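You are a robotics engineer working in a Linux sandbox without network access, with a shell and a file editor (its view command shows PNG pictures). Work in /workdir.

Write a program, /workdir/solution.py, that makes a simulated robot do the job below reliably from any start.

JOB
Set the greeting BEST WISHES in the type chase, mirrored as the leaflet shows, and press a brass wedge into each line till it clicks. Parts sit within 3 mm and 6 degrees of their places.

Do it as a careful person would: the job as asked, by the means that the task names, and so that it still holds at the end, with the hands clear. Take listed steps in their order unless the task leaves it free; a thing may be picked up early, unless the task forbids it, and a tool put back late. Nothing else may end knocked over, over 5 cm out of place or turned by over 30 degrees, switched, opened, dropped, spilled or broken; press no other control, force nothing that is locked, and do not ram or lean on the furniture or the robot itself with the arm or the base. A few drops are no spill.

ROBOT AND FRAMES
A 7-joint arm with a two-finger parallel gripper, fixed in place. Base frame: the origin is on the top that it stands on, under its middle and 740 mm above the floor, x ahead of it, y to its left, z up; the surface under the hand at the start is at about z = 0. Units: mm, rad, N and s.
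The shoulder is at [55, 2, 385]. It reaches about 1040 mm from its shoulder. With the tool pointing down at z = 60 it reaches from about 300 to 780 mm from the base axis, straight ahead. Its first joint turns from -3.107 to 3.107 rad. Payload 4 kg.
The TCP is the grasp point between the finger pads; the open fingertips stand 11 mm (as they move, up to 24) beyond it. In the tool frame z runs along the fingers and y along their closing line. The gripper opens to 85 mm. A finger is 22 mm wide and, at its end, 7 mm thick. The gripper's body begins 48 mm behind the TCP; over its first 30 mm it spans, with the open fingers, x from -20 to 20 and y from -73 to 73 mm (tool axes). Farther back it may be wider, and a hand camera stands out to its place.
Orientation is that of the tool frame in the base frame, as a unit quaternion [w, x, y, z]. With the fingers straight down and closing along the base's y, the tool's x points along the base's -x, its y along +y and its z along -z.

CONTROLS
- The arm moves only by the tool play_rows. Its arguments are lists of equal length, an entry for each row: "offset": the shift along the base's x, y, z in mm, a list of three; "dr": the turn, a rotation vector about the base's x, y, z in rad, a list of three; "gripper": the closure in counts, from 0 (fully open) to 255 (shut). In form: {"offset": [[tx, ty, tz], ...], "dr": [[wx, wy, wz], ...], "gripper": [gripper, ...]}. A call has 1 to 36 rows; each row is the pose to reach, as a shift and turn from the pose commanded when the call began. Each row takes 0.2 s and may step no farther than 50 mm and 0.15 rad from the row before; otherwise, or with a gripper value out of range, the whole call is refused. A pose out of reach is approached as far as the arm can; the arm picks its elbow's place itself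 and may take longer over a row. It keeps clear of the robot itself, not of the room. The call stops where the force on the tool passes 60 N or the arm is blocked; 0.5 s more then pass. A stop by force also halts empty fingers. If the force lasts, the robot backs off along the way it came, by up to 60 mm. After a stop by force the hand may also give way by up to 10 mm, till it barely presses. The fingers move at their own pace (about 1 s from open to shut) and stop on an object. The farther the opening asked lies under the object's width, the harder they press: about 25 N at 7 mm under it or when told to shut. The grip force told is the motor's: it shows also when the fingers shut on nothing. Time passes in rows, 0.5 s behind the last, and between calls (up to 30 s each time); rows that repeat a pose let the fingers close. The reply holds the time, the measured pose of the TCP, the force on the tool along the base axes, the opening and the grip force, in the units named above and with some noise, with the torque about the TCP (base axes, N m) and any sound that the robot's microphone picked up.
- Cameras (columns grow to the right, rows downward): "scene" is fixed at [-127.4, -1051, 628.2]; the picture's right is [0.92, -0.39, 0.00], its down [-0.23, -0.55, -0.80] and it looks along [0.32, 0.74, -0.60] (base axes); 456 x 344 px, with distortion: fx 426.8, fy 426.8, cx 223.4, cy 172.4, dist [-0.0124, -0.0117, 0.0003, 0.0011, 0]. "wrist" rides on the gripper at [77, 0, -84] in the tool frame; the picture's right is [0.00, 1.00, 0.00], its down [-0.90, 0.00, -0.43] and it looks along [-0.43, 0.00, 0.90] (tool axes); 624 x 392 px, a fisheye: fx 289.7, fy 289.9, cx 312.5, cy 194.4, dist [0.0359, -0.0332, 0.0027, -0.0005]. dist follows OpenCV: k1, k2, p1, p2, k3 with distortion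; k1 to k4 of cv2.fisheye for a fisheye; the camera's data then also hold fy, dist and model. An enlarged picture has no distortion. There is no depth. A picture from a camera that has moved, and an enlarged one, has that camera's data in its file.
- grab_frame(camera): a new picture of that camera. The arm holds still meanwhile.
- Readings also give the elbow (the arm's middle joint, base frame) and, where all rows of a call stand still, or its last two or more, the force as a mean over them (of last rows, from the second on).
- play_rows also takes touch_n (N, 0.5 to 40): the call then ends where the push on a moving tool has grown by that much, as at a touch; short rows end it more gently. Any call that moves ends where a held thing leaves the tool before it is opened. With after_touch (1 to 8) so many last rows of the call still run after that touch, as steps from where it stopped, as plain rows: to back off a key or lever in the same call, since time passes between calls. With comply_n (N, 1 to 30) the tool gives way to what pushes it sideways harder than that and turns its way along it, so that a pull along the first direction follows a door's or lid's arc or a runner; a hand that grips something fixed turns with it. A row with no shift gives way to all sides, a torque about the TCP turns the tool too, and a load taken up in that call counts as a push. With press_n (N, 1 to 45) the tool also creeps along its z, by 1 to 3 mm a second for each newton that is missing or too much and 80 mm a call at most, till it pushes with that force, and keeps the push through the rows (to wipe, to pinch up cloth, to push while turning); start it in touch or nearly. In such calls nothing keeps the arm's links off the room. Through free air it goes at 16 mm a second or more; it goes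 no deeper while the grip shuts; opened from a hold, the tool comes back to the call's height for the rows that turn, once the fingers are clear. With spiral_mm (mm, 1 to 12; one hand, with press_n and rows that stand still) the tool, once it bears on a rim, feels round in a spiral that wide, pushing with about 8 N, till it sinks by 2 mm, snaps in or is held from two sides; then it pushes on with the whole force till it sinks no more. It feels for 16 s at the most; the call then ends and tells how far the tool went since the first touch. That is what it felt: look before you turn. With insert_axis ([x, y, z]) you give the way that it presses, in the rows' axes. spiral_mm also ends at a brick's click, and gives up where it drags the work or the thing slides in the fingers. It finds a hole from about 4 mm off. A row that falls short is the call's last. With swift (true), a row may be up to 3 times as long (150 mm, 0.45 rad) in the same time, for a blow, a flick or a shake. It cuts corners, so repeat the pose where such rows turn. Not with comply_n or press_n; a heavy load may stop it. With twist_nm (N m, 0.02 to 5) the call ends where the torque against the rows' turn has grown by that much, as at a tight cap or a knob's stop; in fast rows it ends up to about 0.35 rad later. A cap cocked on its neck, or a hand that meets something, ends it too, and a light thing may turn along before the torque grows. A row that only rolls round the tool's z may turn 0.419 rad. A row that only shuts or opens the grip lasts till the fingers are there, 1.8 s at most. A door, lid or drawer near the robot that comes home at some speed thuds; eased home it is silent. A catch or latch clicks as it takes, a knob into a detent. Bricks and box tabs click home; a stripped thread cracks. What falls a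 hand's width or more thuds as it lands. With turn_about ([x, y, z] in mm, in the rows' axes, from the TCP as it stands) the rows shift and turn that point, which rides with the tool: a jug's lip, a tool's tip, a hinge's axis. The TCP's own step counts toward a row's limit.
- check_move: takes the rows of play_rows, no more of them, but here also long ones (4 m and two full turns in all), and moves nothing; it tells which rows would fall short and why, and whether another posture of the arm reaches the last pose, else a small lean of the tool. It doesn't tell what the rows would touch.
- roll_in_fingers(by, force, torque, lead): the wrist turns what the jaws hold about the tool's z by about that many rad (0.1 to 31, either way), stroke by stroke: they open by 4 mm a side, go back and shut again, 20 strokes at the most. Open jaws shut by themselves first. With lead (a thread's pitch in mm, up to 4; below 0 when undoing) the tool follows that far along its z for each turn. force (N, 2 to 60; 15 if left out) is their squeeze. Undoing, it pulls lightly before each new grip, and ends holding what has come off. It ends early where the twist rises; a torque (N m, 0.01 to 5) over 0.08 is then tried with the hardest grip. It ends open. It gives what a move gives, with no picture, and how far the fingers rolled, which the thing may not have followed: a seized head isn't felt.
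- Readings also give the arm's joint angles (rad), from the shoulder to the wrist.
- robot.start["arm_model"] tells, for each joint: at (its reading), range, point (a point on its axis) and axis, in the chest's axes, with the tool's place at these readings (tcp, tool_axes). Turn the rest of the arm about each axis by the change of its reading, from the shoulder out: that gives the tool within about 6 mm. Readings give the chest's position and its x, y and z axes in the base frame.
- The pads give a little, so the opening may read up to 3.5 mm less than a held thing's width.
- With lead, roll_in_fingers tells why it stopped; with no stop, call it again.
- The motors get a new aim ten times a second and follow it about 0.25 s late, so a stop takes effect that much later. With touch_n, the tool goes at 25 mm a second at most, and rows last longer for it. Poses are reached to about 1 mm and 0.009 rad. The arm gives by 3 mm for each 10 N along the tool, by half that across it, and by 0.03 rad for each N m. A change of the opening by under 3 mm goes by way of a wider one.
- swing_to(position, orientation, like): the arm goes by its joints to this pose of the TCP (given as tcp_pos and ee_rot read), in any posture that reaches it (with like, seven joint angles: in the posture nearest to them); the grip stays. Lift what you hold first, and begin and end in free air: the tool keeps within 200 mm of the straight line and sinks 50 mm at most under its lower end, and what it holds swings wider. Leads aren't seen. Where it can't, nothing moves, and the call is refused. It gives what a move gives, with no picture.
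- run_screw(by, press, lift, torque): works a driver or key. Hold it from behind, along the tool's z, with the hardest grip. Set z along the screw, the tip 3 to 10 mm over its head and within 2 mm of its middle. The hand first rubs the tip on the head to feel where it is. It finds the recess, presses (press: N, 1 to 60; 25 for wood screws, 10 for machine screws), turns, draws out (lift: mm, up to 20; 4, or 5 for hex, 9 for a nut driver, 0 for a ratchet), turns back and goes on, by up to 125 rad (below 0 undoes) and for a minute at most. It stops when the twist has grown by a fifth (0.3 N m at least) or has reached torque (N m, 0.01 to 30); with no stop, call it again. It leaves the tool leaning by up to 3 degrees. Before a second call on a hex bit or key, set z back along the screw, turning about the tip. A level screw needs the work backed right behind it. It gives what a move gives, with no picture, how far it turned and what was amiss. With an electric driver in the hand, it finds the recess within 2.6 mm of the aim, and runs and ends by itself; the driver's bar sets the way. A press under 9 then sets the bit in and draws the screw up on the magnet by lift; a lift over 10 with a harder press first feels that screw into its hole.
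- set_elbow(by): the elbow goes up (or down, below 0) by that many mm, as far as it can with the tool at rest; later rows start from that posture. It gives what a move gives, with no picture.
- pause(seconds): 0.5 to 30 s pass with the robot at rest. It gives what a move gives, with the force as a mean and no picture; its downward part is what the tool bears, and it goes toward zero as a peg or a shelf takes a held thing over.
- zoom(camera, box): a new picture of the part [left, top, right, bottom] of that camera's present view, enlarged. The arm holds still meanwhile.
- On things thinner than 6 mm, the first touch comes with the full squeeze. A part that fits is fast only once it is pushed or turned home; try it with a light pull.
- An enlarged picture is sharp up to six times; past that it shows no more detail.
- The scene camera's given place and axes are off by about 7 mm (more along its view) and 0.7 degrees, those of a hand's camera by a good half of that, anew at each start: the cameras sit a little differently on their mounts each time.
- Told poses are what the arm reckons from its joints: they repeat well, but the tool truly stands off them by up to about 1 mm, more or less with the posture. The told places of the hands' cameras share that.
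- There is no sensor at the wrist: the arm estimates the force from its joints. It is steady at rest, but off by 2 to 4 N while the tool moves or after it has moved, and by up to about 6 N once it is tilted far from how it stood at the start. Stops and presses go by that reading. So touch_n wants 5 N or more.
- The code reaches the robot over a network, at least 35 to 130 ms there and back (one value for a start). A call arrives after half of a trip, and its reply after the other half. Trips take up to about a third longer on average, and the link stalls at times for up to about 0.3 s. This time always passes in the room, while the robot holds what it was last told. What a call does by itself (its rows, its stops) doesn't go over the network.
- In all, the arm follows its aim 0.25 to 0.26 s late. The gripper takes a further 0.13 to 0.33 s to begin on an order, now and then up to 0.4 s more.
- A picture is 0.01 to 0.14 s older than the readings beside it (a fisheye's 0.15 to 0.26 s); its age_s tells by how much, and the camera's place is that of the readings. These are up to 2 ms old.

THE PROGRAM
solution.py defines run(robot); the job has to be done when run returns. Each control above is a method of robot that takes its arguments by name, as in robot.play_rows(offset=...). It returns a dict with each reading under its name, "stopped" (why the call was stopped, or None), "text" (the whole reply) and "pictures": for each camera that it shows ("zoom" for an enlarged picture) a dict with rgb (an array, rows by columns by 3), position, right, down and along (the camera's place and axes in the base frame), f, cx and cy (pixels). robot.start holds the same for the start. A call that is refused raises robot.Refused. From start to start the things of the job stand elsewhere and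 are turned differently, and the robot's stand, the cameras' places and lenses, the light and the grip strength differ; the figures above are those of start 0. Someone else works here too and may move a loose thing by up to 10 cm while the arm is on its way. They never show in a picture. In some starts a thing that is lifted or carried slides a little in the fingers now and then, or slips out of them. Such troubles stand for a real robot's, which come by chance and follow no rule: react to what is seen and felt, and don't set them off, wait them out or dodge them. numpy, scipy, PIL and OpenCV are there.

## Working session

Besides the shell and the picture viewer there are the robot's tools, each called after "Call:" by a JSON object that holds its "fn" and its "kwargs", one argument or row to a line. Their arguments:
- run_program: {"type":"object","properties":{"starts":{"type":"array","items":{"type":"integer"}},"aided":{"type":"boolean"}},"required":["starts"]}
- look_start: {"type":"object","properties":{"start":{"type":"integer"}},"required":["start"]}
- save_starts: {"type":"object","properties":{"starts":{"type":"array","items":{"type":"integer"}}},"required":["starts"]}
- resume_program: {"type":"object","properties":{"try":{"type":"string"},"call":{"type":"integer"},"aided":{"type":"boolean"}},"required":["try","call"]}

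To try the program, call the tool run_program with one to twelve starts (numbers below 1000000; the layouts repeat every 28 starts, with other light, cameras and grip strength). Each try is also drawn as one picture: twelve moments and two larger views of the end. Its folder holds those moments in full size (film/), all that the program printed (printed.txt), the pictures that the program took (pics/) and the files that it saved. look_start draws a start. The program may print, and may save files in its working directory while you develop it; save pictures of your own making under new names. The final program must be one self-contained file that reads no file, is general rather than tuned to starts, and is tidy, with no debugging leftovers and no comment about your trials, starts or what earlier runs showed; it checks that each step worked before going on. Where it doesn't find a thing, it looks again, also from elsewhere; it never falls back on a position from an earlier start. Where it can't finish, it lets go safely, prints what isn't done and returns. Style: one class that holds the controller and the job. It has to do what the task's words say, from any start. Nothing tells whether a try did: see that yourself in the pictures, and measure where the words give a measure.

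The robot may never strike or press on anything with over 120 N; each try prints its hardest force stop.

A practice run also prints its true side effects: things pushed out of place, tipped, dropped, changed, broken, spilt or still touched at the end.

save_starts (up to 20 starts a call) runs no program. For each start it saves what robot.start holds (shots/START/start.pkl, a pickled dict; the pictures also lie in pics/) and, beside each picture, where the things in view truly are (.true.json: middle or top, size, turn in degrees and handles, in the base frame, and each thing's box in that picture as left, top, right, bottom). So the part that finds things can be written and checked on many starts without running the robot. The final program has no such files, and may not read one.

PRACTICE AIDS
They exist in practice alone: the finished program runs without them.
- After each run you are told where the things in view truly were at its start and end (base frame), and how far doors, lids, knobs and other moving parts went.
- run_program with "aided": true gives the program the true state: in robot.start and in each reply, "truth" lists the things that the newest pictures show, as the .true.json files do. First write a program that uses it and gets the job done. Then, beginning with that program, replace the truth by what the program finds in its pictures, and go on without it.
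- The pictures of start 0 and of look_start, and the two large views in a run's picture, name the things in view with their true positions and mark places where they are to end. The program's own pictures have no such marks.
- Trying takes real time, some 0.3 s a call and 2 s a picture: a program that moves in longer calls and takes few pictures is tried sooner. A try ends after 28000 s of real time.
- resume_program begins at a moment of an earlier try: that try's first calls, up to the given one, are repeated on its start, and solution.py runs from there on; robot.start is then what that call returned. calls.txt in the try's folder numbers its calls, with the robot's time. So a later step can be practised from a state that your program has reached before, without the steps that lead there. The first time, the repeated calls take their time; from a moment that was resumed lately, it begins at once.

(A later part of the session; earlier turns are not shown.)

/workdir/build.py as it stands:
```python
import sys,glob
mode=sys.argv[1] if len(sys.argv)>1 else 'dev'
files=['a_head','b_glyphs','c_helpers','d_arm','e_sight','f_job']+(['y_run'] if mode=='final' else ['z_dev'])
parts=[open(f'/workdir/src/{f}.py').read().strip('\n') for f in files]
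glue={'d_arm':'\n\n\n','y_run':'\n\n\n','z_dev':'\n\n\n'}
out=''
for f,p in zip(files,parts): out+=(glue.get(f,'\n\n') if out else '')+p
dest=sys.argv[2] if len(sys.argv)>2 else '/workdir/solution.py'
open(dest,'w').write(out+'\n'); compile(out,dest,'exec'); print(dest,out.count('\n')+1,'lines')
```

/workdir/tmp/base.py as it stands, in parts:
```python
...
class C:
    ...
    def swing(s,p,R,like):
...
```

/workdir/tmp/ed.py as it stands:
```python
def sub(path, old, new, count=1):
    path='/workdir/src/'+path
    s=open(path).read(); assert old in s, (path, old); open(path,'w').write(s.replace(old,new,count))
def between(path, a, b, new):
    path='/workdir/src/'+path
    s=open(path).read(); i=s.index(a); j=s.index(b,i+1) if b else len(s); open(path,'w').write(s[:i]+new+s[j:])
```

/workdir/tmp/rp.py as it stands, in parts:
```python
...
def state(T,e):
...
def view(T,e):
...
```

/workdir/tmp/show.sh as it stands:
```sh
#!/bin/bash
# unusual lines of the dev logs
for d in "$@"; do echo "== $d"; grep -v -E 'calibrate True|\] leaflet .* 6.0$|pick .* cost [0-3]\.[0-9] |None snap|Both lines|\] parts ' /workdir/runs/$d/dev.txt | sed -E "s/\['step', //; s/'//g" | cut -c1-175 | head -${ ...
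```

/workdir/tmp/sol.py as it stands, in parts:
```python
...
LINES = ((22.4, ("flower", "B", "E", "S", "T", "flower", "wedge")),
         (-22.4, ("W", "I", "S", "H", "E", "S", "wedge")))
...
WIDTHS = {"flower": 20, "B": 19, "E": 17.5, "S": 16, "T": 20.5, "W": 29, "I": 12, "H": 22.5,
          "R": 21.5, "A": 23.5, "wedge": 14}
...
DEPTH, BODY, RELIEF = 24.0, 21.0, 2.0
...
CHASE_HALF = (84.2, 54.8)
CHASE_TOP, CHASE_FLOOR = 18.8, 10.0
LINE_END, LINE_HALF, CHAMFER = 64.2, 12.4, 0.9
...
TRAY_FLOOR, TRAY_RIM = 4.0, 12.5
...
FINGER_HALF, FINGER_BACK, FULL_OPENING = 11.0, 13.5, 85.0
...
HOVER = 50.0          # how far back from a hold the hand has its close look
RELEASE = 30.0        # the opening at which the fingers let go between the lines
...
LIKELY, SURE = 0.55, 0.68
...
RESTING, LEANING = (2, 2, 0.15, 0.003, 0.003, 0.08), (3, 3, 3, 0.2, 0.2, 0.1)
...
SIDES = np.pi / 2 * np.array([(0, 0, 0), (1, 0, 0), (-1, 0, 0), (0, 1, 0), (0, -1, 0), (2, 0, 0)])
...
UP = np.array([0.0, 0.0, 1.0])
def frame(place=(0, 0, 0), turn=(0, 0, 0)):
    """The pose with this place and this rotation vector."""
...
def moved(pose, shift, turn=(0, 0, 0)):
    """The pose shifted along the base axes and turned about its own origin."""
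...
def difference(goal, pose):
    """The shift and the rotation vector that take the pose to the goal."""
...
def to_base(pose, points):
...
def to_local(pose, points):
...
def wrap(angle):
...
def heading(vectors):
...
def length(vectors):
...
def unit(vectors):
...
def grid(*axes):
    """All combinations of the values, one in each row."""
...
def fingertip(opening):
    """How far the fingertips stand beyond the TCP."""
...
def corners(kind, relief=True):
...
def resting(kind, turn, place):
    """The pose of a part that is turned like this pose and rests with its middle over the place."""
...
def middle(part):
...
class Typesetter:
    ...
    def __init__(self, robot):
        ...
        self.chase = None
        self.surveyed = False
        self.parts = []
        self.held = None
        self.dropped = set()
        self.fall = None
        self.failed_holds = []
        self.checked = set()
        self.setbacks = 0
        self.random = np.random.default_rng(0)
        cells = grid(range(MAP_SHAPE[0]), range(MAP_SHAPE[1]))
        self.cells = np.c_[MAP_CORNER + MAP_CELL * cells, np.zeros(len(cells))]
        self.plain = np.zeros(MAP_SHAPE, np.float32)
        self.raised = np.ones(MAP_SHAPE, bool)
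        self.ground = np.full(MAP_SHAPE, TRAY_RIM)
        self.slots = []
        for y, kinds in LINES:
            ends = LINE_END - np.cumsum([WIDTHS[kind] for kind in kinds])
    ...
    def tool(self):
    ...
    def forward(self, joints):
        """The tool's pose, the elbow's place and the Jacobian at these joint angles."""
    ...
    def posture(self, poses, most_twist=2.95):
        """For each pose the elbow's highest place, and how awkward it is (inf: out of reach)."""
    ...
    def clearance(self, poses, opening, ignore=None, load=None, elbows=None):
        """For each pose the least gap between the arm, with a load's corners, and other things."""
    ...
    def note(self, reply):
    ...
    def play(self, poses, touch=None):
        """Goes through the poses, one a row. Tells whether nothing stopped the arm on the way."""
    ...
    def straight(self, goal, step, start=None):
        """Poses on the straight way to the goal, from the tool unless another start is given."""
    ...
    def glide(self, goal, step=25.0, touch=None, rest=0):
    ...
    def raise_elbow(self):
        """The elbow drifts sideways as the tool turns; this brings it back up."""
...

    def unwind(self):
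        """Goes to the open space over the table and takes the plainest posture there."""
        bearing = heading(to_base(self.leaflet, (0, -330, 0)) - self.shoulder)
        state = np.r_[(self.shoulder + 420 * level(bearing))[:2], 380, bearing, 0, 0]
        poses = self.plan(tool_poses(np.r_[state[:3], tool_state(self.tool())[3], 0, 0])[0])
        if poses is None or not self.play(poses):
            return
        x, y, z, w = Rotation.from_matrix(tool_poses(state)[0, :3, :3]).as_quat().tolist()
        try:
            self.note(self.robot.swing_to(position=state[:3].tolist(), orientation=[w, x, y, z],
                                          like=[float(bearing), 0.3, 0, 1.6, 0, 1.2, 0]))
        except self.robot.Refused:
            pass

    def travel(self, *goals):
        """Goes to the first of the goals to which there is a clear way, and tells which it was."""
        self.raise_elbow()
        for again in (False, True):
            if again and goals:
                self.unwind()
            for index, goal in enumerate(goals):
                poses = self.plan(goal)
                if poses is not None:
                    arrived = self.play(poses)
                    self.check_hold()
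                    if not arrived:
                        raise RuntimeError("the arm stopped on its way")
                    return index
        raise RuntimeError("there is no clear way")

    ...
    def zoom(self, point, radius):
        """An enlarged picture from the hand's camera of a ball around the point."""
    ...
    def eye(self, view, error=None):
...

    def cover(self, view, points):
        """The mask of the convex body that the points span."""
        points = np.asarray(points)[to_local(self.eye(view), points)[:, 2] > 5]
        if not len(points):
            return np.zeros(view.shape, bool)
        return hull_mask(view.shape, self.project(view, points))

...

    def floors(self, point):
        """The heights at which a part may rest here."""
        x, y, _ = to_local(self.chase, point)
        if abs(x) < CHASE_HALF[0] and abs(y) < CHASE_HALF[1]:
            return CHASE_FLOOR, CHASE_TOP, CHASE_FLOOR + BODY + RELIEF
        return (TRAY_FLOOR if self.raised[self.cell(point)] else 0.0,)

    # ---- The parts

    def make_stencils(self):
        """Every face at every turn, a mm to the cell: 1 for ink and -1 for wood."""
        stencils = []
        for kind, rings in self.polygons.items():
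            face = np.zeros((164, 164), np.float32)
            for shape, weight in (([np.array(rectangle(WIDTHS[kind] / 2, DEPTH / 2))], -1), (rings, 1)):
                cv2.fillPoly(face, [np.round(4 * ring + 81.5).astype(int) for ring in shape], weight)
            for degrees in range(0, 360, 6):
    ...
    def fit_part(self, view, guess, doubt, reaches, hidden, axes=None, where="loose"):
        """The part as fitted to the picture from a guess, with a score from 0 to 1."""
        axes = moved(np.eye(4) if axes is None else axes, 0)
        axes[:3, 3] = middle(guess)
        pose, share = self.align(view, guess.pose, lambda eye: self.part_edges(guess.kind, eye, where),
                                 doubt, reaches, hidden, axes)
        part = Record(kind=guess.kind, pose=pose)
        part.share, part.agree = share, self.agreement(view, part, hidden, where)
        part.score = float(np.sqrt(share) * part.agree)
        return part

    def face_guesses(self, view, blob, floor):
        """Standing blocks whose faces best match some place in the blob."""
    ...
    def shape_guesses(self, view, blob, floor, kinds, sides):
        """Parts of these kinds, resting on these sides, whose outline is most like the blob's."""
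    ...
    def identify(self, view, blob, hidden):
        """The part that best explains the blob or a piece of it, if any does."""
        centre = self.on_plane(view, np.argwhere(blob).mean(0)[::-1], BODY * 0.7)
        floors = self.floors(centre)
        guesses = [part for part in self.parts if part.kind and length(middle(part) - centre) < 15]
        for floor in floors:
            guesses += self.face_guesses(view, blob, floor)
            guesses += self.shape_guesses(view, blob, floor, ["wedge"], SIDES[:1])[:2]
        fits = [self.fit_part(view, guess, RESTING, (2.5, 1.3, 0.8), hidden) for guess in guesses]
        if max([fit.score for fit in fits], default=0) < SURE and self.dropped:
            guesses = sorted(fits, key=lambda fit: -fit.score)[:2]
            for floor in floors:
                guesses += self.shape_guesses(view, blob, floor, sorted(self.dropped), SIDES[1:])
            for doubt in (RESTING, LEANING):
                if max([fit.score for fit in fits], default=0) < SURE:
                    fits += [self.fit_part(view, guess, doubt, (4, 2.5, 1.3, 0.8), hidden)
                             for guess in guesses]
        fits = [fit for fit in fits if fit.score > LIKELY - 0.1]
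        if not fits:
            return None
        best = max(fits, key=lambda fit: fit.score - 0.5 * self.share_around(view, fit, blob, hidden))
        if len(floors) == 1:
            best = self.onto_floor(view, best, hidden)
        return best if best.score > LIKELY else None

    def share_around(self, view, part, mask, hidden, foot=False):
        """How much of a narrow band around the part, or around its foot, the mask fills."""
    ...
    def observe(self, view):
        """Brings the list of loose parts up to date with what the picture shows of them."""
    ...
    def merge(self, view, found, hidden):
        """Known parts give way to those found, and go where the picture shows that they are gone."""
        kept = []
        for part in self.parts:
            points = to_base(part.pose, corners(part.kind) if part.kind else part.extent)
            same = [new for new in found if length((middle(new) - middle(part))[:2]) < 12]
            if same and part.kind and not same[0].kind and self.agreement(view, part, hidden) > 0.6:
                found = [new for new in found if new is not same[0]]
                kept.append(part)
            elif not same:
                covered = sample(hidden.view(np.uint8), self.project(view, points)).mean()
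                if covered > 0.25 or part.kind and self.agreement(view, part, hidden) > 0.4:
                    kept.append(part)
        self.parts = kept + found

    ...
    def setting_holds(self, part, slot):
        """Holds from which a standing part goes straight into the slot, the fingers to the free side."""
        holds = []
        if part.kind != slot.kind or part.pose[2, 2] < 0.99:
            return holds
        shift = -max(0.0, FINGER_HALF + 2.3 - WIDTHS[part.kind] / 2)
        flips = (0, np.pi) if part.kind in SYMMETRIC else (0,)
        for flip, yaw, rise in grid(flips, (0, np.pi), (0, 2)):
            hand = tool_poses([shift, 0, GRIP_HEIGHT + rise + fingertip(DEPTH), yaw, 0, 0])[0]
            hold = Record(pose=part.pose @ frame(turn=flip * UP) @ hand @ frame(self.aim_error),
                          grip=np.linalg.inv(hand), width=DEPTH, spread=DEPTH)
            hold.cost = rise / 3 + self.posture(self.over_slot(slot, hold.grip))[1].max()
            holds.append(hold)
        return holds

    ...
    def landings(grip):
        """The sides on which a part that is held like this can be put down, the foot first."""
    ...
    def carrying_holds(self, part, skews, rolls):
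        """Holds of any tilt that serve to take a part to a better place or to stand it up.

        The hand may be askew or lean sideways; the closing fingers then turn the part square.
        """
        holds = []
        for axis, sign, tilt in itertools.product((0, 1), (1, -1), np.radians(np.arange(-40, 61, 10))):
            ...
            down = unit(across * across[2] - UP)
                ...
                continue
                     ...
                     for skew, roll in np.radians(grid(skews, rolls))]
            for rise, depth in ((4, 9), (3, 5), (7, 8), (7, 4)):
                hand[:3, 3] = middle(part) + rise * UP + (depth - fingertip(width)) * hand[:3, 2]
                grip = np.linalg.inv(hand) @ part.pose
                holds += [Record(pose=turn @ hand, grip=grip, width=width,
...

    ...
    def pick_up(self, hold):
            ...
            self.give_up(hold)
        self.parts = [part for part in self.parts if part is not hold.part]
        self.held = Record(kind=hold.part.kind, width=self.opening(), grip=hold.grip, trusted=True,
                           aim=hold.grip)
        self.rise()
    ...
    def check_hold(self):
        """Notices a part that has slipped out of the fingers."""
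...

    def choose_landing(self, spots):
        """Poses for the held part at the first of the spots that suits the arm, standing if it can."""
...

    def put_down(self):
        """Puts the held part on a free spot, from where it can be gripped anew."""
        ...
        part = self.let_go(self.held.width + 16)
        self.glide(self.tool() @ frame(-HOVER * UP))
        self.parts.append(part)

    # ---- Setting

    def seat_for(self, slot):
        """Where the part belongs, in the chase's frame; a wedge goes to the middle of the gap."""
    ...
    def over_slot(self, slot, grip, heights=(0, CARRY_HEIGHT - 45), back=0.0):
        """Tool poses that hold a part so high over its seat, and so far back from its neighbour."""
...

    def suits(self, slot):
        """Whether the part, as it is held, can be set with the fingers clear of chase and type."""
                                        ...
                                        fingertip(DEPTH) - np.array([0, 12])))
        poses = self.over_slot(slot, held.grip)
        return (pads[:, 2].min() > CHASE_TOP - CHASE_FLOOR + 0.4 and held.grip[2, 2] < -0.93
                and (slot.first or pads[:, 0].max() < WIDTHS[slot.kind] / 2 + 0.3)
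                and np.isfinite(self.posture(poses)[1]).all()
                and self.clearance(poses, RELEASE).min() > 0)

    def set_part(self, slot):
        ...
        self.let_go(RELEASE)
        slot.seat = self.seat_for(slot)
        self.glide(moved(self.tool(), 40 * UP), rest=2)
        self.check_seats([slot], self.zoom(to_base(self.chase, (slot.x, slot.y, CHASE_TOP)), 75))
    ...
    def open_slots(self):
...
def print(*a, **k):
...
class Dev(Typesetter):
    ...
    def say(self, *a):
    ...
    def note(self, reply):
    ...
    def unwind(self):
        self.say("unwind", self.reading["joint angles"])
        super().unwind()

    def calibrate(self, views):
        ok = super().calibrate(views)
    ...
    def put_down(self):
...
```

View /workdir/tmp/a.png

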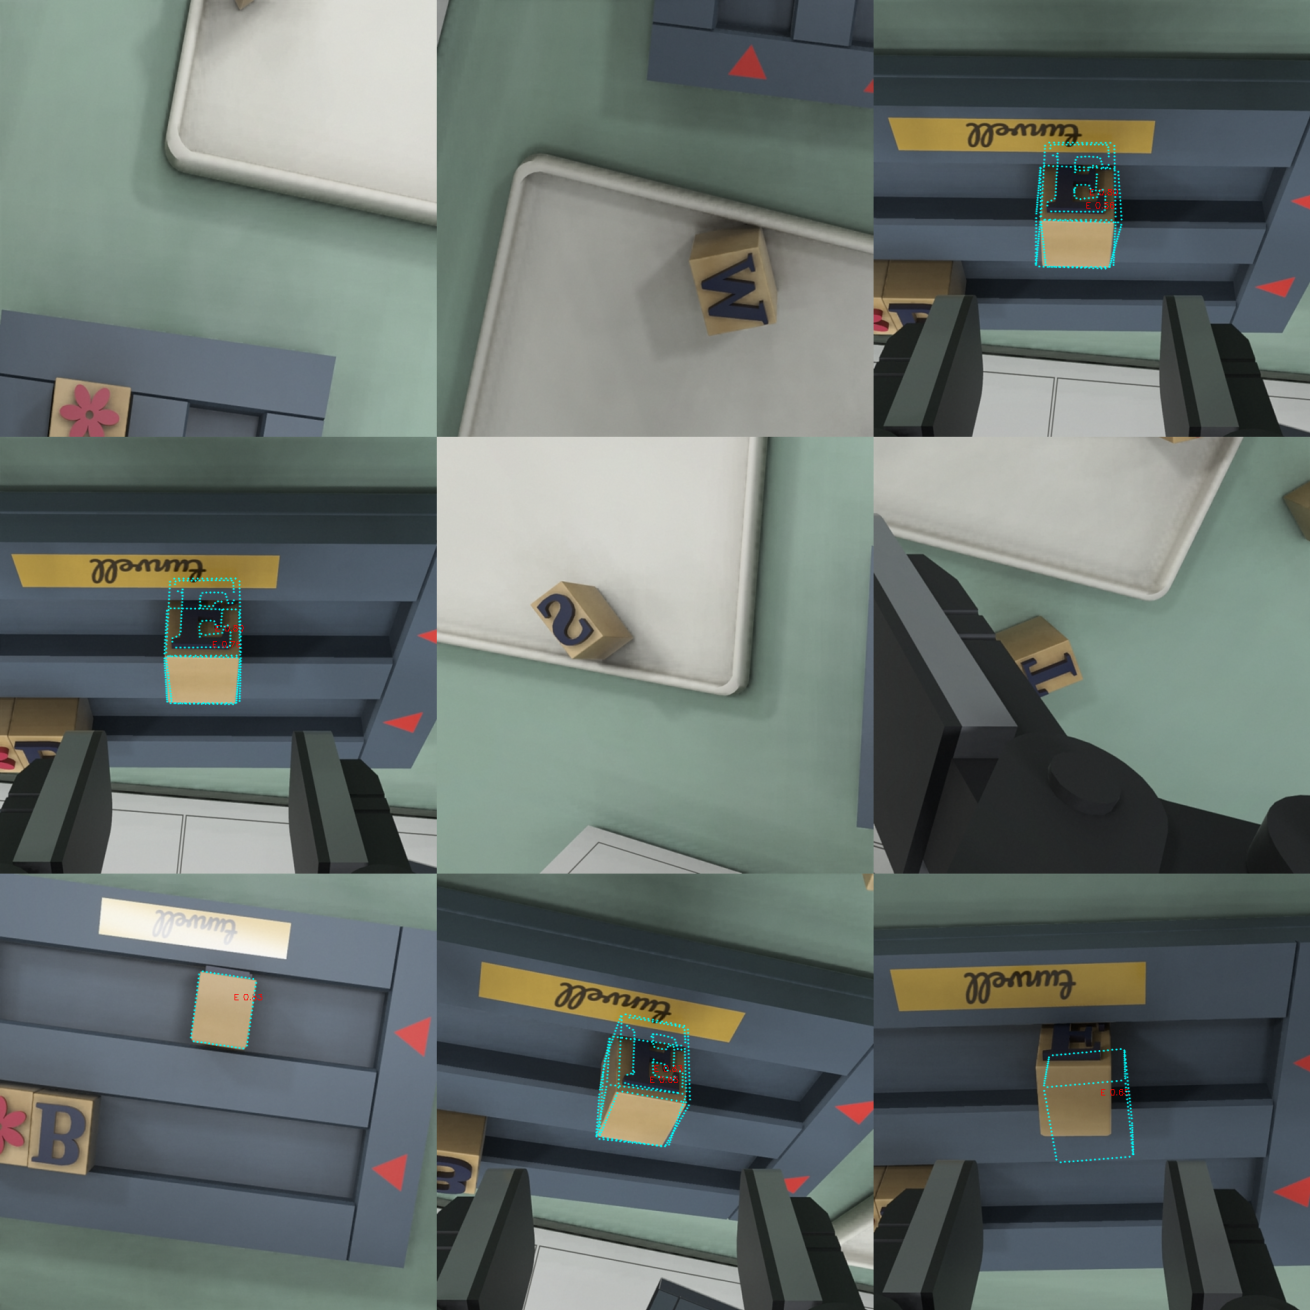

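```bash
cd /workdir/tmp && cat > e1.py <<'E'
from ed import *
# A: keep the fingers off the side on which the part is to land
sub('f_job.py','''            for rise, depth in ((4, 9), (3, 5), (7, 8), (7, 4)):
                hand[:3, 3] = middle(part) + rise * UP + (depth - fingertip(width)) * hand[:3, 2]
''','''            later_up = part.pose[:3, :3] @ frame(turn=SIDES[sides[0]])[2, :3]
            later_floor = (to_base(part.pose, corners(part.kind)) @ later_up).min()
            for rise, depth in ((4, 9), (3, 5), (7, 8), (7, 4)):
                hand[:3, 3] = middle(part) + rise * UP + (depth - fingertip(width)) * hand[:3, 2]
                tips = to_base(hand, grid((-FINGER_HALF, FINGER_HALF), (0,), (fingertip(width),)))
                hand[:3, 3] += later_up * max(0.0, later_floor + 3 - (tips @ later_up).min())
''')
# B: room at the slot
sub('f_job.py','''            hold.cost = rise / 3 + self.posture(self.over_slot(slot, hold.grip))[1].max()
            holds.append(hold)
''','''            hold.cost = rise / 3 + self.setting_strain(slot, hold.grip)
            holds.append(hold)
''')
sub('f_job.py','''    def suits(self, slot):''','''    def setting_strain(self, slot, grip):
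        """How awkward it is to set a part that is held like this (inf: the hand has no room)."""
        poses = self.over_slot(slot, grip)
        return self.posture(poses)[1].max() if self.clearance(poses, RELEASE).min() > 0 else np.inf

    def suits(self, slot):''')
sub('f_job.py','''        poses = self.over_slot(slot, held.grip)
        return (pads''','''        return (pads''')
sub('f_job.py','''                and np.isfinite(self.posture(poses)[1]).all()
                and self.clearance(poses, RELEASE).min() > 0)''','''                and np.isfinite(self.setting_strain(slot, held.grip)))''')
# C: prospects
between('f_job.py','    def choose_landing(','    def put_down(','''    def prospects(self, kind, places):
        """For a part that rests on the same side at each place, how awkward its next hold is."""
        part = Record(kind=kind, pose=places[0])
        slots = [slot for slot in self.open_slots() if slot.kind == kind]
        if not slots:
            return 0.0
        holds = self.setting_holds(part, slots[0]) or self.carrying_holds(part, (0,), (0,))
        poses = places[:, None] @ np.linalg.inv([hold.grip for hold in holds])
        strains = self.posture(poses.reshape(-1, 4, 4), 2.8)[1].reshape(len(places), -1)
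        costs = np.minimum([hold.cost for hold in holds], 50.0)
        return np.minimum(strains + costs - costs.min(), 10).min(1)

    def choose_landing(self, spots):
        """Poses for the held part at the first of the spots that suits the arm, standing if it can."""
        kind, grip, back = self.held.kind, np.linalg.inv(self.held.grip), frame(-HOVER * UP)
        for side, spot in itertools.product(self.landings(self.held.grip), spots):
            places = np.array([resting(kind, frame(turn=yaw * UP) @ frame(turn=SIDES[side]), spot)
                               for yaw in np.radians(np.arange(0, 360, 15))])
            poses = places @ grip
            costs = self.posture(poses)[1] + self.posture(poses @ back)[1] + self.prospects(kind, places)
            lifted = poses + np.outer((0, 0, 6, 0), (0, 0, 0, 1))
            room = np.minimum(self.clearance(lifted, self.held.width + 16),
                              self.clearance(poses @ back, self.held.width + 16))
            good = np.flatnonzero((costs < 2.5) & (room > 4))
            if len(good):
                costs += 0.3 * abs(wrap(heading(poses[:, :3, 1]) - heading(self.tool()[:3, 1])))
                costs += self.random.uniform(0, self.regrips, len(costs))
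                return places[good[np.argsort(costs[good])[:4]]]
        raise RuntimeError("there is no free place for the held part")

''')
sub('f_job.py','''        self.glide(self.tool() @ frame(-HOVER * UP))
        self.parts.append(part)
''','''        self.glide(self.tool() @ frame(-HOVER * UP))
        self.parts.append(part)
        self.regrips += 1
        self.setbacks += self.regrips > 3
''')
sub('f_job.py','''        slot.seat = self.seat_for(slot)
        self.glide(moved(self.tool(), 40 * UP), rest=2)''','''        slot.seat, self.regrips = self.seat_for(slot), 0
        self.glide(moved(self.tool(), 40 * UP), rest=2)''')
sub('d_arm.py','''        self.setbacks = 0
''','''        self.regrips = 0
        self.setbacks = 0
''')
sub('f_job.py','''        self.parts = [part for part in self.parts if part is not hold.part]
''','''        self.parts = [part for part in self.parts if part is not hold.part]
        self.failed_holds.append(hold.pose)
''')
# D: unwinding by the joints
between('d_arm.py','    def unwind(self):','    def travel(','''    def swing(self, way):
        """Takes the arm through these postures by its joints."""
        for joints in way:
            pose = self.forward(joints)[0]
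            x, y, z, w = Rotation.from_matrix(pose[:3, :3]).as_quat().tolist()
            self.note(self.robot.swing_to(position=pose[:3, 3].tolist(), orientation=[w, x, y, z],
                                          like=joints.tolist()))

    def unwind(self):
        """Takes the arm up, and then by its joints to a plain posture over the open table."""
        opening, load = self.opening(), self.load()
        bearing = heading(to_base(self.leaflet, (0, -330, 0)) - self.shoulder)
        for height in (200, 300, 400):
            inward = unit((self.shoulder - self.tool()[:3, 3]) * (1, 1, 0))
            inward *= 0.5 * (length(self.tool()[:2, 3] - self.shoulder[:2]) - 450)
            rise = max(0, height - self.tool()[2, 3]) * UP
            least = min(10.0, self.clearance(self.tool()[None], opening, load=load)[0] - 1)
            for way in (self.straight(moved(self.tool(), rise + shift), 30) for shift in (inward, 0)):
                if self.clearance(np.array(way), opening, load=load).min() > least:
                    self.play(way)
                    break
            start = np.array(self.reading["joint angles"])
            for turn, lean, fold in grid((0, -0.5, 0.5, -1, 1), (0.3, -0.1), (1.6, 2.0)):
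                end = np.array([bearing + turn, lean, 0, fold, 0, np.pi - lean - fold, 0])
                way = np.linspace(start, end, 6 * int(abs(end - start).max() / 0.7) + 7)
                poses, elbows, _ = map(np.array, zip(*map(self.forward, way)))
                if self.clearance(poses, opening, None, load, elbows).min() > 35:
                    with contextlib.suppress(self.robot.Refused):
                        return self.swing(way[6::6])
                    break

''')
sub('d_arm.py','''        self.raise_elbow()
        for again in (False, True):
            if again and goals:
                self.unwind()
''','''        self.raise_elbow()
        turn, bend = self.reading["joint angles"][4:6]
        flipped = abs(turn) > np.pi / 2 and bend < 0
        far = any(length(difference(goal, self.tool())[:3]) > 100 for goal in goals)
        for unwind in (flipped and far, bool(goals)):
            if unwind:
                self.unwind()
                self.check_hold()
''')
# E: known parts are matched in the picture
sub('e_sight.py','''        guesses = [part for part in self.parts if part.kind and length(middle(part) - centre) < 15]
        for floor in floors:
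            guesses += self.face_guesses(view, blob, floor)
            guesses += self.shape_guesses(view, blob, floor, ["wedge"], SIDES[:1])[:2]
        fits = [self.fit_part(view, guess, RESTING, (2.5, 1.3, 0.8), hidden) for guess in guesses]
''','''        known = [part for part in self.parts if part.kind and self.offside(view, middle(part), centre) < 15]
        guesses = list(known)
        for floor in floors:
            guesses += self.face_guesses(view, blob, floor)
            guesses += self.shape_guesses(view, blob, floor, ["wedge"], SIDES[:1])[:2]
        fits = [self.fit_part(view, guess, RESTING, (2.5, 1.3, 0.8), hidden) for guess in guesses]
        trusted = [fit for fit, part in zip(fits, known) if part.score > SURE and part.pose[2, 2] < 0.9]
''')
sub('e_sight.py','''        best = max(fits, key=lambda fit: fit.score - 0.5 * self.share_around(view, fit, blob, hidden))
''','''        best = max(fits, key=lambda fit: fit.score + 0.1 * any(fit is other for other in trusted)
                   - 0.5 * self.share_around(view, fit, blob, hidden))
''')
sub('e_sight.py','''    def cover(self, view, points):''','''    def offside(self, view, point, other):
        """How far apart two points seem to be, across the line of sight."""
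        return length(np.cross(other - point, unit(point - self.eye(view)[:3, 3])))

    def cover(self, view, points):''')
sub('e_sight.py','''            same = [new for new in found if length((middle(new) - middle(part))[:2]) < 12]
''','''            same = [new for new in found if self.offside(view, middle(new), middle(part)) < 12]
''')
sub('z_dev.py','''        super().unwind()
''','''        super().unwind()
        self.say("unwound", self.reading["joint angles"], self.reading["tcp_pos"])
''')
E
python3 e1.py && cd .. && python3 build.py dev tmp/sol.py && cd tmp && cat > t15.py <<'E'
from rp import *
T,L=load('012_start11'); state(T,L[77]); parts=T.parts
for i in (77,78,79,85,86,87,88,89,90,91):
    e=L[i]; state(T,e); T.parts=parts; v=view(T,e); T.observe(v); parts=T.parts
    near=[p for p in T.parts if length(middle(p)-T.chase[:3,3])<100]
    print(i,[(p.kind,round(p.score,2),R_(to_local(T.chase,middle(p)),0),R_(T.chase[:3,:3].T@p.pose[:3,2],1)) for p in near])
E
python3 t15.py
```

```text
tmp/sol.py 1963 lines
77 [('E', 0.68, [-12.0, -22.0, 22.0], [-0.0, -1.0, 0.0])]
78 [('E', 0.66, [-12.0, -21.0, 21.0], [-0.0, -1.0, 0.0])]
79 [('E', 0.76, [-11.0, 4.0, 8.0], [-1.0, 0.0, -0.0])]
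85 [('E', 0.89, [-13.0, -22.0, 30.0], [-0.0, -1.0, 0.0])]
86 [('E', 0.64, [-15.0, -7.0, 15.0], [-1.0, -0.1, 0.0])]
87 [('E', 0.65, [-15.0, -7.0, 14.0], [-1.0, -0.1, 0.0])]
88 [('E', 0.65, [-15.0, -7.0, 14.0], [-1.0, -0.1, 0.0])]
89 [('E', 0.65, [-15.0, -7.0, 14.0], [-1.0, -0.1, 0.0])]
90 [('E', 0.63, [-12.0, -24.0, 24.0], [0.0, -0.0, -1.0])]
91 [('E', 0.74, [-12.0, -22.0, 22.0], [0.0, 1.0, -0.0])]
```

```bash
cd /workdir/tmp && cat > e2.py <<'E'
from ed import *
sub('e_sight.py','''        trusted = [fit for fit, part in zip(fits, known) if part.score > SURE and part.pose[2, 2] < 0.9]
''','''        expected = [fit for fit in fits[:len(known)] if fit.pose[2, 2] < 0.9]
''')
sub('e_sight.py','0.1 * any(fit is other for other in trusted)','0.08 * any(fit is other for other in expected)')
sub('e_sight.py','''        part.score = float(np.sqrt(share) * part.agree)
''','''        part.score = float(np.sqrt(share) * part.agree)
        if where == "loose":
            part.score -= 0.04 * max(0.0, abs(self.gap_below(part)) - 2.5)
''')
sub('e_sight.py','''    # ---- The parts
''','''    def gap_below(self, part):
        """How far the part would float over the table, the chase or the set type, or sink into it."""
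        points = corners(part.kind)
        points = grid(*np.linspace(points.min(0), points.max(0), 5).T)
        x, y, z = to_local(self.chase, to_base(part.pose, points)).T
        floor = np.where((abs(x) < CHASE_HALF[0] - 1) & (abs(y) < CHASE_HALF[1] - 1), CHASE_TOP, TRAY_FLOOR / 2)
        for slot in self.slots:
            if slot.seat is None:
                floor[(abs(x - slot.x) < 2 + WIDTHS[slot.kind] / 2) & (abs(y - slot.y) < LINE_HALF + 2)] = CHASE_FLOOR
        for slot in self.slots:
            if slot.seat is not None:
                floor[(abs(x - slot.x) < WIDTHS[slot.kind] / 2 - 2) & (abs(y - slot.y) < LINE_HALF - 2)] = CHASE_FLOOR + BODY + 1
        return (z - floor).min()

    # ---- The parts
''')
E
python3 e2.py && cd .. && python3 build.py dev tmp/sol.py && cd tmp && python3 t15.py; python3 - <<'E'
import sys; sys.path.insert(0,'/workdir/tmp')
from rp import *
print([ (LINE_END*2 - sum(WIDTHS[k] for k in kinds)) for y,kinds in LINES])
E
```

```text
tmp/sol.py 1979 lines
77 [('E', 0.68, [-12.0, -22.0, 22.0], [-0.0, -1.0, 0.0])]
78 [('E', 0.64, [-12.0, -22.0, 21.0], [-0.0, -1.0, 0.0])]
79 [('E', 0.68, [-12.0, -22.0, 21.0], [-0.0, -1.0, 0.0])]
85 [('E', 0.82, [-12.0, -22.0, 22.0], [-0.0, -1.0, 0.0])]
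86 [('E', 0.66, [-12.0, -21.0, 22.0], [-0.0, -1.0, 0.0])]
87 [('E', 0.66, [-12.0, -21.0, 21.0], [-0.0, -1.0, 0.0])]
88 [('E', 0.66, [-12.0, -21.0, 21.0], [-0.0, -1.0, 0.0])]
89 [('E', 0.66, [-12.0, -21.0, 21.0], [-0.0, -1.0, 0.0])]
90 [('E', 0.66, [-12.0, -21.0, 21.0], [-0.0, -1.0, 0.0])]
91 [('E', 0.73, [-12.0, -22.0, 21.0], [-0.0, -1.0, 0.0])]
[1.4000000000000057, 1.4000000000000057]
```

```bash
cd /workdir/tmp && (timeout 550 python3 t10.py 010_start35 010_start16 010_start21 010_start25 2>&1 | tail -8) & cd /workdir/tmp && timeout 550 python3 feas2.py 012_start11 012_start24 010_start35 010_start16 009_start3 009_start9 010_start21 010_start25 | cut -c1-700; wait; cd /workdir && python3 build.py dev
```

```text
11 base [-430.0, -309.0] E DRAG gap 4 [263.0, 111.0] t[10.0, 48.0] pull [32.0, -95.0] bad [(7, 3), (8, 3), (9, 3), (10, 3), (11, 3), (12, 3)] 22.9
24 base [-398.0, -256.0] wedge c8.7 t[10.0, 8.0] turn[7.0, -3.0, 0.0] reach715 o18 [347.0, -89.0] r764 bad [] 2.0
35 base [-456.0, -393.0] B c8.5 t[30.0, 9.0] turn[6.0, -5.0, -0.0] reach675 o8 [248.0, 7.0] r810 bad [] 2.4
16 base [546.0, -431.0] H c7.0 t[20.0, 0.0] turn[-0.0, -0.0, -0.0] reach704 o16 [-154.0, -61.0] r792 bad [] 0.4
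3 base [-502.0, -410.0] B DRAG gap 12 [244.0, 28.0] t[10.0, 48.0] pull [84.0, -54.0] bad [] 3.2
9 base [-344.0, -424.0]  bad [] 0.9
21 base [-463.0, -436.0] flower c8.3 t[40.0, -10.0] turn[-7.0, 4.0, -0.0] reach684 o18 [294.0, -19.0] r865; wedge c8.5 t[30.0, 0.0] turn[-0.0, -0.0, -20.0] reach687 o23 [318.0, -125.0] r841 bad [] 2.3
25 base [-455.0, -447.0] wedge c10.1 t[59.0, 16.0] turn[8.0, -2.0, 8.0] reach717 o20 [253.0, 32.0] r854 bad [] 2.1
010_start35 #10 T 0.76(0.84,0.83) vs I 0.68(0.62,0.87)
010_start16 #15 B 0.65(0.69,0.79) vs E 0.58(0.58,0.76); #22 S 0.61(0.68,0.75) vs S 0.53(0.57,0.70); #34 E 0.67(0.66,0.83) vs I 0.60(0.59,0.79)
010_start21 
010_start25 
111 right 111.0 good pct [0.61, 0.65, 0.71, 0.74] wrong pct [0.5, 0.65, 0.77]
/workdir/solution.py 1979 lines
```

Call:
{"fn": "run_program", "kwargs": {
  "starts": [24,11]
}}

```text
start 24: the program ran to its end; ended at 563 s after 431 calls; force stops 0; side effects: none; picture: runs/014_start24/film.png
truly, at the start (base frame, mm): type chase middle [408.0, -268.0, 10.0], turned 49.0 degrees; flower block middle [243.0, -98.0, 16.0], turned -144.0 degrees; letter b block middle [487.0, -366.0, 16.0], turned -57.0 degrees; letter e block middle [320.0, -26.0, 16.0], turned -174.0 degrees; letter s block middle [323.0, -419.0, 12.0], turned 15.0 degrees; letter t block middle [218.0, 135.0, 12.0], turned -115.0 degrees; flower block middle [259.0, -307.0, 12.0], turned 31.0 degrees; letter w block middle [228.0, -368.0, 12.0], turned -132.0 degrees; letter i block middle [465.0, -117.0, 12.0], turned 173.0 degrees; letter s block middle [309.0, -365.0, 12.0], turned 128.0 degrees; letter h block middle [133.0, 46.0, 12.0], turned 10.0 degrees; letter e block middle [730.0, -302.0, 12.0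], turned -93.0 degrees; letter s block middle [543.0, -209.0, 12.0], turned -46.0 degrees; brass wedge middle [297.0, -244.0, 11.0], turned -111.0 degrees; brass wedge middle [692.0, -421.0, 11.0], turned 156.0 degrees; letter r block middle [520.0, -382.0, 16.0], turned -37.0 degrees
truly, at the end (base frame, mm): type chase middle [408.0, -268.0, 10.0], turned 49.0 degrees; flower block middle [365.0, -282.0, 22.0], turned -131.0 degrees; letter b block middle [414.0, -227.0, 22.0], turned 49.0 degrees; letter e block middle [402.0, -241.0, 22.0], turned 49.0 degrees; letter s block middle [398.0, -314.0, 22.0], turned 49.0 degrees; letter t block middle [379.0, -267.0, 22.0], turned 49.0 degrees; flower block middle [427.0, -213.0, 22.0], turned 49.0 degrees; letter w block middle [458.0, -245.0, 22.0], turned 49.0 degrees; letter i block middle [444.0, -261.0, 22.0], turned 49.0 degrees; letter s block middle [391.0, -253.0, 22.0], turned 49.0 degrees; letter h block middle [422.0, -286.0, 22.0], turned 49.0 degrees; letter e block middle [409.0, -301.0, 22.0], turned 49.0 degrees; letter s block middle [435.0, -271.0, 22.0], turned 49.0 degrees; brass wedge middle [353.0, -296.0, 21.0], turned -131.0 degrees; brass wedge middle [387.0, -326.0, 21.0], turned 49.0 degrees; letter r block middle [520.0, -382.0, 16.0], turned -37.0 degrees
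END setbacks 0 open 0

start 11: the program ran to its end; ended at 848 s after 596 calls; force stops 0; side effects: none; picture: runs/014_start11/film.png
truly, at the start (base frame, mm): type chase middle [227.0, -466.0, 10.0], turned -82.0 degrees; flower block middle [225.0, -177.0, 16.0], turned 29.0 degrees; letter b block middle [109.0, -752.0, 16.0], turned 31.0 degrees; letter e block middle [79.0, -440.0, 12.0], turned 129.0 degrees; letter s block middle [241.0, -663.0, 16.0], turned 138.0 degrees; letter t block middle [345.0, -187.0, 12.0], turned -140.0 degrees; flower block middle [124.0, -479.0, 12.0], turned -50.0 degrees; letter w block middle [225.0, -312.0, 16.0], turned 117.0 degrees; letter i block middle [26.0, -674.0, 16.0], turned 13.0 degrees; letter s block middle [-5.0, -478.0, 12.0], turned 18.0 degrees; letter h block middle [251.0, -92.0, 12.0], turned 141.0 degrees; letter e block middle [432.0, -717.0, 12.0], turned 43.0 degrees; letter s block middle [121.0, -431.0, 12.0], turned 17.0 degrees; brass wedge middle [142.0, -242.0, 15.0], turned -118.0 degrees; brass wedge middle [-37.0, -424.0, 11.0], turned 153.0 degrees; greeting leaflet middle [435.0, -454.0, 133.0], turned -93.0 degrees
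truly, at the end (base frame, mm): type chase middle [227.0, -466.0, 10.0], turned -82.0 degrees; flower block middle [245.0, -425.0, 22.0], turned 98.0 degrees; letter b block middle [255.0, -498.0, 22.0], turned -82.0 degrees; letter e block middle [252.0, -480.0, 22.0], turned -82.0 degrees; letter s block middle [200.0, -429.0, 22.0], turned -82.0 degrees; letter t block middle [248.0, -445.0, 22.0], turned -82.0 degrees; flower block middle [257.0, -517.0, 22.0], turned -82.0 degrees; letter w block middle [212.0, -519.0, 22.0], turned -82.0 degrees; letter i block middle [209.0, -498.0, 22.0], turned 98.0 degrees; letter s block middle [207.0, -484.0, 22.0], turned -83.0 degrees; letter h block middle [205.0, -465.0, 22.0], turned -83.0 degrees; letter e block middle [202.0, -445.0, 22.0], turned -83.0 degrees; letter s block middle [250.0, -463.0, 22.0], turned -82.0 degrees; brass wedge middle [198.0, -413.0, 21.0], turned 97.0 degrees; brass wedge middle [243.0, -408.0, 21.0], turned 97.0 degrees; greeting leaflet middle [435.0, -454.0, 133.0], turned -93.0 degrees
END setbacks 6 open 0
```

```bash
cd /workdir; N=60 tmp/show.sh 014_start24 014_start11
```

```text
== 014_start24
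[174s #72] pick T [218.1, 134.1, 0.1] yaw -115.5 tilt 0.0 score 0.85 cost 5.0 open 36 tool [154.0, 30.0, 0.0]
[180s #72] put_down T
[180s #73]   hold True [0.1, -0.4, -0.3] [-0.1, -4.0, 0.0] w 20.5
[180s #73] unwind [0.185, 0.871, -0.03, 2.306, 2.485, -0.482, 0.003]
[190s #73] unwound [-0.819, 0.08, 0.099, 2.178, 1.82, -0.195, -0.634] [412.3, -363.3, 400.0]
[196s #75]   hold True [1.1, 0.0, -0.7] [0.0, 3.8, 0.1] w 20.5
[199s #75]   ! stopped in row 3: touch None F [3.0, -0.9, 2.3] at [342.5, 172.9, 29.8] w 20.5  put_down, put_down, glide]
[239s #80] pick flower [242.6, -98.2, 3.8] yaw -143.7 tilt 0.1 score 0.8 cost 5.2 open 36 tool [-54.0, -20.0, -0.0]
[245s #80] put_down flower
[306s #92]   seat wedge [-2.7, -0.0, 1.2] [-0.1, 0.6, 0.1] 0.93 0.99
[332s #95]   ! stopped in row 6: touch None F [0.0, -1.4, 5.1] at [456.6, -246.7, 45.5] w 23.9  [attempt, step, set_part, glide]
[392s #105] pick H [132.1, 45.8, -0.2] yaw 10.2 tilt 0.1 score 0.75 cost 5.8 open 40 tool [10.0, -40.0, 0.0]
[398s #105] put_down H
[398s #106]   hold True [2.0, -0.6, -2.0] [-0.0, -1.7, -0.1] w 23.9
[438s #113] pick E [730.2, -302.0, -0.1] yaw -93.5 tilt 0.0 score 0.8 cost 4.2 open 34 tool [-3.0, 10.0, -0.0]
[444s #113] put_down E
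[452s #116]   ! stopped in row 3: touch None F [0.5, -1.5, 4.8] at [396.7, -460.3, 28.6] w 17.7  put_down, put_down, glide]
[521s #126] pick wedge [691.6, -421.2, -0.1] yaw -24.2 tilt 0.1 score 0.8 cost 8.8 open 42 tool [-26.0, 10.0, 8.0]
[527s #126] put_down wedge
[527s #127]   hold True [-1.5, -0.6, 3.4] [-0.2, 1.9, 0.3] w 24.8
[559s #133]   seat wedge [-1.2, 0.1, 1.6] [-0.0, -0.5, -0.1] 0.83 0.96
[563s #134]   seat S [0.2, 0.3, -0.2] [0.2, -0.1, -0.3] 0.76 0.75
[563s #134]   seat S [0.3, -0.4, -0.1] [-0.1, -0.2, 0.7] 0.72 0.77
[563s #134] END setbacks 0 open 0 cpu 30
== 014_start11
[84s #61] pick B [109.1, -752.0, 3.8] yaw 30.5 tilt 0.2 score 0.83 cost 4.4 open 35 tool [-60.0, 10.0, -0.0]
[90s #61] put_down B
[117s #65]   ! stopped in row 15: the held thing left the tool; the commanded pose is now the measured one None F [0.8, 1.2, -0.7] at [253.0, -491.1, 80.9] w 16.1  [attempt, s
Setback: the B slipped out of the fingers
Setback: the B is not where it was
[148s #78] unwind [-1.791, 1.333, -0.105, 0.962, 2.538, -1.428, -0.723]
[161s #78] unwound [-1.667, 0.297, 0.031, 1.6, -0.01, 1.241, 0.012] [11.3, -418.7, 376.4]
Setback: the B is not where it was
[187s #92] pick B [207.3, -522.4, 31.4] yaw -66.0 tilt 112.2 score 0.83 cost 24.6 open 35 tool [24.0, -0.0, 0.0]
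[193s #92] put_down B
[193s #93]   hold True [-0.8, 1.0, -0.1] [-0.0, -8.3, 0.0] w 18.8
[199s #95]   ! stopped in row 3: touch None F [0.1, 2.1, 1.4] at [113.2, -545.6, 33.0] w 18.8  put_down, put_down, glide]
[208s #96] pick B [117.3, -541.0, 23.0] yaw 134.5 tilt 179.9 score 0.8 cost 25.4 open 35 tool [45.0, -30.0, 0.0]
[214s #96] put_down B
[214s #97]   hold True [1.3, 0.2, 5.1] [-0.1, 23.0, 0.1] w 18.8
[219s #99]   hold True [-3.0, 0.1, -5.1] [0.2, -22.5, 0.1] w 18.8
[225s #99]   ! None None F [0.8, 2.9, 3.1] at [104.7, -548.6, 26.5] w 34.8 OUT put_down, put_down, glide]
[233s #100] pick B [120.5, -538.5, 22.7] yaw -59.2 tilt 179.6 score 0.82 cost 25.5 open 35 tool [31.0, -30.0, -0.0]
[238s #100] put_down B
[238s #101]   hold True [0.9, 0.8, -2.2] [0.2, 0.7, -0.1] w 18.8
[243s #103]   hold True [-1.1, -0.4, 1.7] [0.1, -2.0, -0.0] w 18.8
[258s #104] pick B [110.1, -537.0, 11.8] yaw -104.8 tilt 90.1 score 0.69 cost 5.7 open 35 tool [-15.0, -30.0, 0.0]
[264s #104] put_down B
[407s #124] pick flower [225.2, -176.5, 3.8] yaw -151.1 tilt 0.1 score 0.79 cost 6.1 open 36 tool [-61.0, -20.0, 0.0]
[413s #124] put_down flower
[474s #135]   ! None pop F [0.4, 0.3, 0.8] at [242.3, -401.9, 45.9] w 30.0  set_part, let_go, set_opening]
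[475s #136]   seat wedge [1.1, 0.3, 0.5] [0.2, 0.1, -0.0] 0.81 0.97
[480s #137] pick W [225.3, -311.6, 3.9] yaw 116.9 tilt 0.3 score 0.78 cost 5.8 open 40 tool [-63.0, -0.0, 0.0]
[486s #137] put_down W
[516s #143]   hold True [-0.3, 0.3, 3.0] [0.0, 0.4, 0.1] w 24.0
[589s #153] pick H [250.8, -91.5, 0.0] yaw 141.0 tilt 0.0 score 0.75 cost 5.0 open 38 tool [-129.0, 30.0, 0.0]
[595s #153] put_down H
Setback: the E is not where it was
[695s #166] drag E [432.9, -716.7, -0.2] yaw 43.4 tilt 0.3 pull [-96.6, -25.9, 0.0] tool [-90.0, 10.0, 48.0]
[737s #176] pick E [361.2, -733.6, -0.1] yaw 41.4 tilt 0.0 score 0.83 cost 6.8 open 35 tool [-52.0, 20.0, 9.0]
[743s #176] put_down E
[847s #193]   seat wedge [0.8, 0.2, 1.3] [0.3, 0.8, -0.0] 0.82 0.97
[847s #193] END setbacks 6 open 0 cpu 79
```

```bash
cd /workdir && grep -n -B3 -A3 "pop" runs/014_start11/dev.txt | cut -c1-200; grep -h -E "snap|pop" runs/01*/dev.txt | cut -c1-130; grep -rl "pop" runs/*/printed.txt runs/*/dev.txt 2>/dev/null; cat runs/014_start11/printed.txt | head; awk '$2>466 && $2<478' runs/014_start11/calls.txt
```

```text
35-[427s #128] pick flower [100.5, -380.9, -0.1] yaw -150.0 tilt 0.1 score 0.83 cost 0.5 open 40 tool [-150.0, -0.0, -0.0]
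36-[457s #133] pick wedge [-37.0, -423.2, -0.2] yaw 153.1 tilt 0.2 score 0.8 cost 0.2 open 40 tool [-27.0, 0.0, 0.0]
37-[472s #135]   ! None snap F [-1.0, 2.2, 1.9] at [241.5, -401.0, 46.1] w 24.0  ['attempt', 'step', 'set_part', 'glide']
38:[474s #135]   ! None pop F [0.4, 0.3, 0.8] at [242.3, -401.9, 45.9] w 30.0  ['step', 'set_part', 'let_go', 'set_opening']
39-[475s #136]   seat wedge [1.1, 0.3, 0.5] [0.2, 0.1, -0.0] 0.81 0.97
40-[480s #137] pick W [225.3, -311.6, 3.9] yaw 116.9 tilt 0.3 score 0.78 cost 5.8 open 40 tool [-63.0, -0.0, 0.0]
41-[486s #137] put_down W
[244s #88]   ! None snap F [1.6, 4.0, 0.0] at [477.0, 271.0, 44.1] w 23.9  ['step', 'set_part', 'push_home', 'glide']
[542s #144]   ! None snap F [0.0, 0.8, 4.0] at [442.6, 241.7, 47.5] w 23.9  ['step', 'set_part', 'push_home', 'glide']
[244s #94]   ! None snap F [-0.1, -0.3, 7.9] at [329.9, -287.6, 44.2] w 23.9  ['step', 'set_part', 'push_home', 'glide']
[441s #127]   ! None snap F [-1.0, 0.2, 11.3] at [327.6, -242.9, 43.6] w 23.9  ['step', 'set_part', 'push_home', 'glide']
[785s #169]   ! None snap F [-0.5, 2.4, 2.2] at [241.6, -401.3, 44.8] w 24.0  ['step', 'set_part', 'push_home', 'glide']
[245s #90]   ! None snap F [-0.9, 1.6, 5.9] at [467.1, 165.8, 47.0] w 24.0  ['step', 'set_part', 'push_home', 'glide']
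[497s #136]   ! None snap F [3.3, 0.9, 6.5] at [505.0, 190.2, 47.9] w 24.0  ['step', 'set_part', 'push_home', 'glide']
[297s #104]   ! None snap F [2.2, -0.8, 4.4] at [281.1, -515.5, 44.1] w 24.0  ['step', 'set_part', 'push_home', 'glide']
[611s #159]   ! None snap F [2.0, 1.0, 4.2] at [289.6, -471.2, 47.1] w 24.0  ['step', 'set_part', 'push_home', 'glide']
[472s #135]   ! None snap F [-1.0, 2.2, 1.9] at [241.5, -401.0, 46.1] w 24.0  ['attempt', 'step', 'set_part', 'glide']
[474s #135]   ! None pop F [0.4, 0.3, 0.8] at [242.3, -401.9, 45.9] w 30.0  ['step', 'set_part', 'let_go', 'set_opening']
[841s #191]   ! None snap F [-1.8, 1.9, 5.2] at [196.9, -406.9, 45.4] w 24.0  ['step', 'set_part', 'push_home', 'glide']
[303s #91]   ! None snap F [-1.4, -3.6, 7.0] at [349.6, -300.9, 45.0] w 23.9  ['step', 'set_part', 'push_home', 'glide']
[556s #132]   ! None snap F [1.6, -2.4, 5.8] at [383.2, -330.6, 46.3] w 23.9  ['step', 'set_part', 'push_home', 'glide']
runs/014_start11/dev.txt
END setbacks 6 open 0
353 466.1 s zoom
354 467.0 s play_rows
355 468.4 s play_rows
356 469.2 s play_rows
357 470.0 s play_rows
358 470.9 s play_rows
359 472.5 s play_rows
360 473.7 s play_rows
361 475.1 s play_rows
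362 475.3 s zoom
363 476.9 s play_rows
```

```bash
cd /workdir && cat > solution.py <<'E'
import numpy as np
def run(robot):
    print(robot.start["tcp_pos"], robot.start["grip_width"])
    def go(off,g,n=1,rest=1,**k):
        rows=[(np.array(off)*(i+1)/n).tolist() for i in range(n)]; rows+=[rows[-1]]*rest
        r=robot.play_rows(offset=rows,dr=[[0,0,0]]*len(rows),gripper=[g]*len(rows),**k)
        print(off,g,bool(r["stopped"]),r["tcp_pos"],r["ft_force"],r["grip_width"],r.get("heard"))
        return r
    z=robot.zoom(camera="wrist",box=[200,100,400,300]); print(sorted(z.keys()))
    go([0,0,0],255,rest=0)
    go([0,0,-25],255,3)
    for i in range(6):
        r=go([0,0,-2],255,1)
        if r["ft_force"][2]>20: break
    go([0,0,30],255,3)
    go([0,0,0],165,rest=0)
    r=go([0,0,0],165,rest=0)
    go([0,0,45.5-r["tcp_pos"][2]],165,6)
    go([0,0,0],207,rest=0)
    for i in range(8): go([0,0,1],207)
    for i in range(6): go([0,0,-2],207)
    go([0,0,0],165,rest=0)
    go([0,0,40],165,3)
E
```

```text
(no output)
```

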